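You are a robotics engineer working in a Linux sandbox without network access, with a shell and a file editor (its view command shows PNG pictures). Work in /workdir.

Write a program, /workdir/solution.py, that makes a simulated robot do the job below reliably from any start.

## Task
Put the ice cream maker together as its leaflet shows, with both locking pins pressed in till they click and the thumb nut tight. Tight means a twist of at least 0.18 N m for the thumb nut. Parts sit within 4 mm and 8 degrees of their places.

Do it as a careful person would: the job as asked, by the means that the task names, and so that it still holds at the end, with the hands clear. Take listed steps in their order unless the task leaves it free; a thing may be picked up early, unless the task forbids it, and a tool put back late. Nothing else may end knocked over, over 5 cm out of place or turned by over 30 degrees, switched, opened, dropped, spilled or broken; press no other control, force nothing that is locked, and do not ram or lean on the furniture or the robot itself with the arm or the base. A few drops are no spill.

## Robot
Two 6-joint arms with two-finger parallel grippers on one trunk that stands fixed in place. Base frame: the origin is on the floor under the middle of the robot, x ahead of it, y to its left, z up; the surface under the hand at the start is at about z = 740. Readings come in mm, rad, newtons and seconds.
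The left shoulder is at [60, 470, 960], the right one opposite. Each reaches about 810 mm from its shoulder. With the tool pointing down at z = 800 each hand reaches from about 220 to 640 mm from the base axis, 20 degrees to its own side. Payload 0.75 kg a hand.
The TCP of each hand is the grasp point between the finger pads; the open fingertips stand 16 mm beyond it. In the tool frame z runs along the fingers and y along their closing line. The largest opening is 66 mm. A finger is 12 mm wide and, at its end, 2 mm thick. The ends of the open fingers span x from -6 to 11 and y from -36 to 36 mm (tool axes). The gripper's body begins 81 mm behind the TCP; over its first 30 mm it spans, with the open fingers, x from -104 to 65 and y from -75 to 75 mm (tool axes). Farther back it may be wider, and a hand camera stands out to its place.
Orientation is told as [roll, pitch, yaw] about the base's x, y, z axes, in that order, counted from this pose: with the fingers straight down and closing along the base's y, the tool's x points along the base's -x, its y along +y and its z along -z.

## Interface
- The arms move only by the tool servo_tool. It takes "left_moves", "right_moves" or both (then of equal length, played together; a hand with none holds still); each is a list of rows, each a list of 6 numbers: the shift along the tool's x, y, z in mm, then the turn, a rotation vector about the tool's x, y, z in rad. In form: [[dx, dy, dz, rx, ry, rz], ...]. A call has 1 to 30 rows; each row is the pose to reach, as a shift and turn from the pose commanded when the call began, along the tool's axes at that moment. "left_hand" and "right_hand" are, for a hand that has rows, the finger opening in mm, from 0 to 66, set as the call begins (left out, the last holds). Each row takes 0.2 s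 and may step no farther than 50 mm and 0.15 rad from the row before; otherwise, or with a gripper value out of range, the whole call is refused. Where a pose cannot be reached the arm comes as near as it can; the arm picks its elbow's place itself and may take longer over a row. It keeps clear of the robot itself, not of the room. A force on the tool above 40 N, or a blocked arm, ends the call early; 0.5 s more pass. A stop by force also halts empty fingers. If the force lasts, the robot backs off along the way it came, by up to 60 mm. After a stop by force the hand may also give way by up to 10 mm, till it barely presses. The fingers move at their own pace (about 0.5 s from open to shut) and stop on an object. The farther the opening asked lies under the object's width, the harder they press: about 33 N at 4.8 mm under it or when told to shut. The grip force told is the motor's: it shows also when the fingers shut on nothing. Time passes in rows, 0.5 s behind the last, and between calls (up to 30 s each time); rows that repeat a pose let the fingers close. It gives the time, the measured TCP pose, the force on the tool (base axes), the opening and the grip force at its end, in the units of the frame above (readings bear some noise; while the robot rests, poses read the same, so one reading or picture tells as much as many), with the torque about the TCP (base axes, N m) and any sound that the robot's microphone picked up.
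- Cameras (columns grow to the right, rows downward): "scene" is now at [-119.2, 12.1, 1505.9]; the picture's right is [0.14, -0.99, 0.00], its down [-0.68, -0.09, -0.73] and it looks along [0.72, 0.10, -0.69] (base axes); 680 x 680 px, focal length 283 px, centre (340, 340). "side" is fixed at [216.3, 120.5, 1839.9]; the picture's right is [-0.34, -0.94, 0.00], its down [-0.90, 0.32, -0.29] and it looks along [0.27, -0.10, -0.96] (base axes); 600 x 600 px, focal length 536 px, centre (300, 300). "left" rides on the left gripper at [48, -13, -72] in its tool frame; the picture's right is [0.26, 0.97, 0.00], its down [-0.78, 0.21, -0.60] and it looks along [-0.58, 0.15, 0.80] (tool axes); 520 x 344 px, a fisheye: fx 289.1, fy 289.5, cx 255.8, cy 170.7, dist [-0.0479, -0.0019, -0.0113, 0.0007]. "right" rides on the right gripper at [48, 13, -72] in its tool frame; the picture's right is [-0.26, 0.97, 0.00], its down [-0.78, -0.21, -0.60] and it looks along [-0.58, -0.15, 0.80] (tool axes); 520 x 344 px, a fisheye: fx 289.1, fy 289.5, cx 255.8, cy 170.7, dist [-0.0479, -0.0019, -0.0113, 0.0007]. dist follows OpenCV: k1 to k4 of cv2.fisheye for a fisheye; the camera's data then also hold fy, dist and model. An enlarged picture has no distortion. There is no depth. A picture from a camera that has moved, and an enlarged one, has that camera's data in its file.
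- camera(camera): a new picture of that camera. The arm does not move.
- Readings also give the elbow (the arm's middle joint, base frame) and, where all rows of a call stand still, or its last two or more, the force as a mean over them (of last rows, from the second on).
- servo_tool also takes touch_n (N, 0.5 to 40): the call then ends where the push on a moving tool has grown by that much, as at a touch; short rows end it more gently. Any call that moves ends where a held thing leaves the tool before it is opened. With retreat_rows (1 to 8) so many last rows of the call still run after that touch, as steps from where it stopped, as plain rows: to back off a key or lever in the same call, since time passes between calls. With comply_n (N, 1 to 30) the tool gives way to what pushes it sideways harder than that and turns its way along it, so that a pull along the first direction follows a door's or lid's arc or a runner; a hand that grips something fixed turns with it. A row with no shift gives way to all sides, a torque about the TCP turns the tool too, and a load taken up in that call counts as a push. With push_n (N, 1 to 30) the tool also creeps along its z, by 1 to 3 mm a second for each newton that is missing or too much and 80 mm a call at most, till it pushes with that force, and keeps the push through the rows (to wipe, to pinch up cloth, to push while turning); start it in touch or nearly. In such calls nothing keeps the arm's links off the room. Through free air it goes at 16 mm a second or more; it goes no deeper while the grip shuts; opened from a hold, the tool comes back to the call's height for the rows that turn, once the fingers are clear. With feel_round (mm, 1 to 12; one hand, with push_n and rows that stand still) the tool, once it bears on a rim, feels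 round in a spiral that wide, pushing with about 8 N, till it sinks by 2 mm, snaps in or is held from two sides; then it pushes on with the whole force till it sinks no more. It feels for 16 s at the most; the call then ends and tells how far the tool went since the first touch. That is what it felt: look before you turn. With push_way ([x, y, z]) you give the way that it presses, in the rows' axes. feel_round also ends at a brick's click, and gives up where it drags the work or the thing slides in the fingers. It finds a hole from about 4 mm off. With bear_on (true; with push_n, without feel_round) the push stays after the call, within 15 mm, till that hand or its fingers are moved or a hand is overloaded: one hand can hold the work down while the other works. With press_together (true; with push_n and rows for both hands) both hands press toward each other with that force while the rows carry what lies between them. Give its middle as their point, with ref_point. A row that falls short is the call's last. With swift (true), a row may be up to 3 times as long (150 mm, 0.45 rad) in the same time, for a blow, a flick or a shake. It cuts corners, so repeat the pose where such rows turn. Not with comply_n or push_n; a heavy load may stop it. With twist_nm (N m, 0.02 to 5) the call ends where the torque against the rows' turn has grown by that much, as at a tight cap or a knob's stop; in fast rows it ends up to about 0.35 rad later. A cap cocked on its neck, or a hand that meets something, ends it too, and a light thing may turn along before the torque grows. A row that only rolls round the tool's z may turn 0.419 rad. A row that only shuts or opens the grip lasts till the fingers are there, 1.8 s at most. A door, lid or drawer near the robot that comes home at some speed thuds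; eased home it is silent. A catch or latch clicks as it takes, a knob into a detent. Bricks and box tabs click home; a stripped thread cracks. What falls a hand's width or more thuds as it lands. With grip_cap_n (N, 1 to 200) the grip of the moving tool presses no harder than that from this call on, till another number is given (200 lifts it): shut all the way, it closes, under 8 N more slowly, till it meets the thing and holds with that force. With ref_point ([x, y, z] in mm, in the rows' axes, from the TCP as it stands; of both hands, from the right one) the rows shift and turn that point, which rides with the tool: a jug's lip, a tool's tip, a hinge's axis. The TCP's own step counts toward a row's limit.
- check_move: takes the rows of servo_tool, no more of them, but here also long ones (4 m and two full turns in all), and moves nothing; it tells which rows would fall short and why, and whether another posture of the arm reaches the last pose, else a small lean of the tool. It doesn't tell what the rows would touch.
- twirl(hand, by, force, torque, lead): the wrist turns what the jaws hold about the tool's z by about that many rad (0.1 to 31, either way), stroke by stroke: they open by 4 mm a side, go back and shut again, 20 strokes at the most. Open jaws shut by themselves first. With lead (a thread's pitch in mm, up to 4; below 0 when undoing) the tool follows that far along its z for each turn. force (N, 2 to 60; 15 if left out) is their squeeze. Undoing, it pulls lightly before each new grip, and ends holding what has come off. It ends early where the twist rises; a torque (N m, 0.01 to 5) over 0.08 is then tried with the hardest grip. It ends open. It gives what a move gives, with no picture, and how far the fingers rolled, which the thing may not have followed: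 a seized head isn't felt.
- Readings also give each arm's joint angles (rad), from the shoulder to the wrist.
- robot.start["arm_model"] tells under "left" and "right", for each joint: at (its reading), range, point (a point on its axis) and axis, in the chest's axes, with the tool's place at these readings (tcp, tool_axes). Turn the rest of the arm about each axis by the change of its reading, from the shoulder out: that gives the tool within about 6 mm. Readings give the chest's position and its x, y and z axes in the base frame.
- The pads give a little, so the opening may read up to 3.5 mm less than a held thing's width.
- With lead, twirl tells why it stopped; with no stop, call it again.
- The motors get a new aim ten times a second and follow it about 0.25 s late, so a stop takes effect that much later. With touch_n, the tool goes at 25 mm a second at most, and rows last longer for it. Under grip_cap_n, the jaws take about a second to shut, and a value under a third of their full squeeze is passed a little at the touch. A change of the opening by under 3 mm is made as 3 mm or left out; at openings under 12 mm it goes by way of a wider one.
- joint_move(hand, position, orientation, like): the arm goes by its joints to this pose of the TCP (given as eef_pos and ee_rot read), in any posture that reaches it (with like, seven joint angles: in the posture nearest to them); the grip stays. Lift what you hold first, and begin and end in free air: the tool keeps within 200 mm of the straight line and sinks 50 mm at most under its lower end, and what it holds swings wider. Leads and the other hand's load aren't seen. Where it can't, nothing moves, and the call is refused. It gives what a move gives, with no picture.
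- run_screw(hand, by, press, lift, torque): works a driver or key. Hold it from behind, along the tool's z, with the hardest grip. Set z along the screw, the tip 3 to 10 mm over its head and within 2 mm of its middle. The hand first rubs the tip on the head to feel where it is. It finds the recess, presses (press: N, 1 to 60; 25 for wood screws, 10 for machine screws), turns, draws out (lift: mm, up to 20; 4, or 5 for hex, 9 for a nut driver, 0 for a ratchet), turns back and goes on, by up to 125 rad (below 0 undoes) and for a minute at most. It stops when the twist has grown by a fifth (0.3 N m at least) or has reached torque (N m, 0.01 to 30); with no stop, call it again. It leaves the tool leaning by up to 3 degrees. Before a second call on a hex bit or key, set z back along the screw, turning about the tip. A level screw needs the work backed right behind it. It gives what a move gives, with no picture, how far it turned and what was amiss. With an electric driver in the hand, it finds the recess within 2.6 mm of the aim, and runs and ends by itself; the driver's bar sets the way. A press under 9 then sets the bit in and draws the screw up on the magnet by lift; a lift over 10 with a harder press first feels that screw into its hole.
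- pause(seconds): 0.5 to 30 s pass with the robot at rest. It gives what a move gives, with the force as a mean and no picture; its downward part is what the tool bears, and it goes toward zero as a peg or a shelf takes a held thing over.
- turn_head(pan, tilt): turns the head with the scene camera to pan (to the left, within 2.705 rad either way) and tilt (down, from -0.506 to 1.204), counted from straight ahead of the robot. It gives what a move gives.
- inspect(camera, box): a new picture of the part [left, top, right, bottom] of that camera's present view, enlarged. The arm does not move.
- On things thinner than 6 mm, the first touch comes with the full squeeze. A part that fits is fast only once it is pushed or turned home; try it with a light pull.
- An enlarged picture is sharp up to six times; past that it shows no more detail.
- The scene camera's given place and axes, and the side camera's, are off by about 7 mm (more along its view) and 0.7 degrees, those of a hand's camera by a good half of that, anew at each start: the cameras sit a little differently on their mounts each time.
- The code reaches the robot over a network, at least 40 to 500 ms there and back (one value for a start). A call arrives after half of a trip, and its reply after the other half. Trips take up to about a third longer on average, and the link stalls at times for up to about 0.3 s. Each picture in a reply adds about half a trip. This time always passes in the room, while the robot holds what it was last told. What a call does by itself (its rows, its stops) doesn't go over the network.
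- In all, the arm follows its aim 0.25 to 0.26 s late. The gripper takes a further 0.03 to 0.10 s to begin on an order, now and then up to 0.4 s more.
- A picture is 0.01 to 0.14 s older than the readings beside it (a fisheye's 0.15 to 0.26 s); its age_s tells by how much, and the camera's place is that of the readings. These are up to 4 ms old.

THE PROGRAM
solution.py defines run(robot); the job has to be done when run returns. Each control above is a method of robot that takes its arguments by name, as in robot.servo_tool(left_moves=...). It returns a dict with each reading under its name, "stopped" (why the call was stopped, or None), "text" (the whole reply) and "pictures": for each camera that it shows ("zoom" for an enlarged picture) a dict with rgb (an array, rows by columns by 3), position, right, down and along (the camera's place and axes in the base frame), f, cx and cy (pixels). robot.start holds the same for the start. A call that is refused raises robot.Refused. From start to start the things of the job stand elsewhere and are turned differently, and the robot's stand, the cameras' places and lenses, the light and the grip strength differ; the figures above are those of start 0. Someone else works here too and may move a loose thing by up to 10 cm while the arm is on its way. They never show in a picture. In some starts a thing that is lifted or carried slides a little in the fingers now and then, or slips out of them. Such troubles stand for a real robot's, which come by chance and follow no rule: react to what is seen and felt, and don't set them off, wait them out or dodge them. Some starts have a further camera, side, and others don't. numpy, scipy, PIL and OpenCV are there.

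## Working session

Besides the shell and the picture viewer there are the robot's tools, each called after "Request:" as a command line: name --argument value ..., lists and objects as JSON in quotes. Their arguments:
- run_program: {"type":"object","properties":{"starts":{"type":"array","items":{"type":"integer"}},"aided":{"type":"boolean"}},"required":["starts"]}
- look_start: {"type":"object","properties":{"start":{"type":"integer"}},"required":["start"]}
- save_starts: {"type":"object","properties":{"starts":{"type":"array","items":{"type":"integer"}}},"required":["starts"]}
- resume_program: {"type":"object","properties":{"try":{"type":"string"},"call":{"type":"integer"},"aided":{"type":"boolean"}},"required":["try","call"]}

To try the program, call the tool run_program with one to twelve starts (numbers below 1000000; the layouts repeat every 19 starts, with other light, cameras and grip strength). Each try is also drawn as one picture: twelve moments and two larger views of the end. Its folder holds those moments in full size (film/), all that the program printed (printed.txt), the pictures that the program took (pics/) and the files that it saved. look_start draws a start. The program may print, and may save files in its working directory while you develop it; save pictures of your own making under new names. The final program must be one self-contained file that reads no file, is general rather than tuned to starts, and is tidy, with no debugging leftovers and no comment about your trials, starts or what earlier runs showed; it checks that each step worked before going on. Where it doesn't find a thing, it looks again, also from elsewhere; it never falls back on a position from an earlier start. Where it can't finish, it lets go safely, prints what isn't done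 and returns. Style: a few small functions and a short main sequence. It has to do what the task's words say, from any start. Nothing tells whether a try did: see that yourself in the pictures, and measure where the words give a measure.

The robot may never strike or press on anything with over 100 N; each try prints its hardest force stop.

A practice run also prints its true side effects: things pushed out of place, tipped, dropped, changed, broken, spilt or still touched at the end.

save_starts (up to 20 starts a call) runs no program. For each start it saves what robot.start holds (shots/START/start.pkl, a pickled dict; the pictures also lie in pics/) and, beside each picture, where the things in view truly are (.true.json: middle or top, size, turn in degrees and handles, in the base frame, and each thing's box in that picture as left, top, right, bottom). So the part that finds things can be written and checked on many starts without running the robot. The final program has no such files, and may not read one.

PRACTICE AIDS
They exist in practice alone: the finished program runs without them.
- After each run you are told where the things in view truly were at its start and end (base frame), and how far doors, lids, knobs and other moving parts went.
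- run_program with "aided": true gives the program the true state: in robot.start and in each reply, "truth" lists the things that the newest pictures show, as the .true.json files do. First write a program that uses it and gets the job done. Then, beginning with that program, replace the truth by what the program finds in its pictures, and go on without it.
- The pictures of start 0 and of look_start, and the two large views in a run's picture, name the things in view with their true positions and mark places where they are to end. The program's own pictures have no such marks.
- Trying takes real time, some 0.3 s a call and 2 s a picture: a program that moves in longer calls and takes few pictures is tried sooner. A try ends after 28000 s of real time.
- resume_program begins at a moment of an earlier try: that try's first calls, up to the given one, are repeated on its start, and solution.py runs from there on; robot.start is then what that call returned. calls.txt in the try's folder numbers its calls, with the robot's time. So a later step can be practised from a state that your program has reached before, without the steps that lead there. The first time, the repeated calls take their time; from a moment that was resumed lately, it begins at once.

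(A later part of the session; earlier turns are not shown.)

```bash
cd /workdir; grep -h "grip \|plan " runs/014_start4[12]/log.txt runs/01[5-9]_*/log.txt runs/02*/log.txt | cut -c1-150 | grep -v "plan.*cost.*w 0 " | awk '!s[$0]++' | cut -c1-110 | head -70; cat runs/021_start41/solution.py | tail -14 | cut -c1-220
```

```text
[25 89] plan left tub cost 0.80 w 47 65 pitch 16 q [-1.03  0.78  0.95  0.27  1.32 -1.27] [-1.4   0.61  1.26  0
[25 89] plan right tub cost 0.70 w 47 65 pitch 16 q [ 1.03  0.77  0.96 -0.22  1.22  0.9 ] [ 1.38  0.42  1.58 -
[35 121] grip right 0 47.90 33.10 [5.5, 9.8, 2.2]
[40 132] plan right can cost 0.54 w 2.40 18.40 pitch 0 q [0.56 0.48 1.59 0.   1.07 1.67] [ 1.08  0.58  1.39 -0
[46 146] grip right 0 3.10 33.40 [-1.5, -0.8, 0.5]
[74 198] plan left ice pack cost 1.51 w 46 62 pitch 24 q [-0.24  0.65  1.29 -0.45  1.13  1.52] [-1.11  0.67  1
[83 216] grip left 0 45.20 33.20 [7.9, -1.4, 0.2]
[108 259] plan left ice pack cost 1.62 w 46 62 pitch 24 q [-0.35  0.71  1.18 -0.43  1.14  1.4 ] [-1.04  0.72  
[115 275] grip left 0 45.20 33.50 [2.7, -0.6, -1.2]
[136 312] plan left ice pack cost 1.69 w 20 36 pitch 0 q [-0.19  0.43  1.62  0.    1.09 -1.91] [-1.13  0.56  1
[145 338] grip left 0 19.40 32.80 [5.2, -0.3, 0.0]
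[166 376] plan left ice pack cost 1.75 w 46 62 pitch 8 q [-0.41  0.24  1.93  0.03  0.82 -0.16] [-1.04  0.7   1
[172 391] grip left 0 45.20 32.40 [3.8, -1.1, 1.3]
[195 437] plan right dasher cost 0.89 w 11.60 29.60 pitch 24 q [ 0.26  0.77  1.03  0.29  1.01 -0.76] [ 0.96  0
[201 450] grip right 0 11.10 32.70 [7.9, 1.8, 1.6]
[228 496] plan right lid cost 1.09 w 30 46 pitch 0 q [ 0.74  0.58  1.75 -0.    0.82  2.21] [ 1.07  0.66  1.15 
[235 516] grip right 0 28.70 33.40 [-5.3, -5.3, 0.0]
[269 577] plan left cross bar cost 1.69 w 34.80 50.80 pitch 16 q [-0.48  0.3   2.38  0.58  0.56 -2.89] [-1.19 
[276 593] grip left 0 34.70 33.30 [-0.8, 1.1, 0.5]
[25 104] plan left tub cost 0.48 w 47 65 pitch 8 q [-0.96  0.64  1.18  0.13  1.26 -1.11] [-1.34  0.57  1.31  0
[25 104] plan right tub cost 1.09 w 47 65 pitch 24 q [ 1.13  0.85  0.84 -0.37  1.24  1.1 ] [ 1.44  0.44  1.57 
[31 131] grip left 0 47.90 32.70 [4.7, -7.8, 7.5]
[38 153] plan right can cost 0.63 w 2.40 18.40 pitch 0 q [ 0.59  0.54  1.47  0.    1.12 -1.72] [ 1.09  0.63  1
[44 168] grip right 0 2.00 32.90 [-1.7, -0.8, 0.1]
[71 226] plan left ice pack cost 1.47 w 46 62 pitch 24 q [-0.04  0.76  1.12 -0.39  1.04  1.1 ] [-1.02  0.66  1
[78 241] grip left 0 45.40 33.10 [0.9, 0.9, 2.5]
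[100 286] plan left ice pack cost 1.47 w 46 62 pitch 8 q [-0.34  0.66  1.23 -0.14  1.2   1.26] [-1.09  0.58  1
[106 303] grip left 0 45.40 32.70 [-3.6, 1.4, -0.7]
[127 347] plan left ice pack cost 1.37 w 46 62 pitch 8 q [-0.07  0.33  1.8   0.15  1.06 -1.97] [-1.02  0.64  1
[134 373] grip left 0 45.40 32.80 [7.0, 0.0, 1.4]
[154 413] plan left ice pack cost 1.49 w 46 62 pitch 16 q [-0.47  0.46  1.6   0.17  1.3  -2.55] [-1.07  0.69  
[161 430] grip left 0 45.40 33.20 [-4.7, 3.3, -0.1]
[183 483] plan right dasher cost 0.86 w 11.60 29.60 pitch 16 q [ 0.33  0.79  0.96  0.03  1.11 -0.11] [ 1.12  0
[189 498] grip right 0 11.20 33.30 [8.1, 2.6, 3.9]
[219 556] plan right lid cost 1.33 w 30 46 pitch 0 q [ 0.79  0.55  1.8   0.    0.79 -2.37] [ 1.09  0.73  1.01 
[225 577] grip right 0 29.00 33.00 [0.9, -0.2, 0.3]
[267 668] plan left cross bar cost 0.90 w 34.80 50.80 pitch 8 q [-0.41  0.39  2.12  0.19  0.71 -2.14] [-1.12  
[274 683] grip left 0 34.60 33.10 [-2.0, -0.4, 0.1]
[0 0] plan left locking pin cost 16.28 w 20.60 25.60 pitch 80 q [-0.35  1.08  0.83  0.37  1.32 -2.37] [-0.56  
[9 662] grip left 0 19.60 33.00 [11.9, -3.5, 2.9]
[35 708] plan left locking pin cost 3.04 w -8 0 pitch 10 q [-0.94  0.71  0.9   0.05  1.33 -0.07] [-0.94  0.71 
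[0 0] plan left locking pin cost 203.13 w -8 0 pitch 0 q [-0.94  1.05  0.24  0.04  1.82 -0.31] [-0.94  1.05  0
[0 0] plan left locking pin cost 4.75 w -8 0 pitch 15 q [-0.87  0.76  0.82 -0.2   1.41  1.08] [-1.    0.82  0.
[0 0] plan left locking pin cost 3.38 w -8 0 pitch 15 q [-0.94  0.65  1.02  0.06  1.18 -0.08] [-0.94  0.65  1.
[0 0] plan left locking pin cost 3.38 w -8 0 pitch 15 q [-0.94  0.65  1.02  0.06  1.18 -0.08] [-0.94  0.65  1.
[0 0] plan left locking pin cost 16.94 w 20.60 25.60 pitch 80 q [-0.35  1.08  0.83  0.37  1.32 -2.37] [-0.56  
[9 663] grip left 0 19.60 32.70 [4.2, -2.9, 2.8]
[57 748] plan left locking pin cost 16.51 w 20.60 30.60 pitch 60 q [-0.65  1.05  1.11  0.66  1.65  2.6 ] [-1.6
[67 780] grip left 0 18.90 32.90 [11.1, -12.6, 6.8]
[0 0] plan left locking pin cost 16.94 w 20.60 25.60 pitch 80 q [-0.35  1.08  0.83  0.37  1.32 -2.37] [-0.56  
[9 662] grip left 0 19.60 33.10 [3.5, -1.7, 2.8]
[67 761] plan left locking pin cost 16.51 w 20.60 30.60 pitch 60 q [-0.65  1.05  1.11  0.66  1.65  2.6 ] [-1.6
[77 792] grip left 0 17.50 32.90 [-1.3, -0.2, 9.3]
[2 769] plan right crank cost 1.65 w 19.40 35.40 pitch 0 q [ 0.38  0.43  2.1   0.    0.62 -0.82] [ 1.09  0.61 
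[8 782] grip right 0 19.40 32.60 [1.5, -1.0, 0.2]
[32 828] plan left thumb nut cost 1.51 w 26.80 40.80 pitch 0 q [-0.48  0.59  1.76 -0.11  0.77 -1.77] [-1.11  0
[38 842] grip left 0 26.20 33.00 [-5.1, 1.9, 0.8]
[4 883] plan right crank cost 17.10 w 22.80 32.80 pitch 80 q [ 1.6   0.63  1.79 -1.62  1.46  2.41] [ 1.6   0.6
[14 914] grip right 24.50 24.30 0.10 [0.2, 1.8, 0.2]
[22 931] grip left 0 25.20 33.20 [1.3, -2.9, 0.3]
[28 945] grip left 35 35.20 0.10 [1.5, -2.6, -1.2]
[32 960] grip left 0 25.70 33.20 [5.5, -10.5, 3.5]
[38 974] grip left 35 35.50 0.00 [1.3, -1.5, 0.9]
[42 990] grip left 0 26.40 33.40 [-6.2, 9.7, -1.1]
[48 1004] grip left 35 35.40 0.00 [1.0, -1.6, 1.0]
[52 1019] grip left 0 26.20 32.90 [-1.8, 2.3, 0.6]
[58 1034] grip left 35 35.00 0.00 [1.9, -1.2, 1.0]
[62 1049] grip left 0 25.30 32.90 [-5.4, 9.2, 0.0]
[68 1064] grip left 35 35.20 0.00 [1.0, -1.2, 0.6]
[72 1079] grip left 0 25.30 33.20 [4.3, -8.6, 3.4]
        try: main(robot)
        except Exception: note(_tb.format_exc()[-500:],show=True)
        note('calls',_N['call'],'pics',_N['pic'],'clock',_N['clock'],'real %.0f'%(_time.time()-t),show=True)
        _pk.dump((robot.start,_REC),open('rec.pkl','wb'));_pk.dump(_TR,open('tracks.pkl','wb'))
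    return run


@guarded
def run(robot):
    b=restore('/workdir/runs/020_start41/ck_pin1.pkl',robot);tub=b.parts[0];dasher=one(b,DASHER)
    fit_crank(b,tub,dasher);checkpoint('crank',b)
    job=start_insertion(b,NUT,dasher,shift(z=161)@ROUND,60);arm=job.arm
    arm.go(job.hand_at(16),8);job.look();job.aim(14,.5);job.look();job.aim(14,.5);checkpoint('nut',(b,job))
    job.sink(0,5);job.look();note('NUT',_off(job),tru(robot,'thumb nut'),show=True)
```

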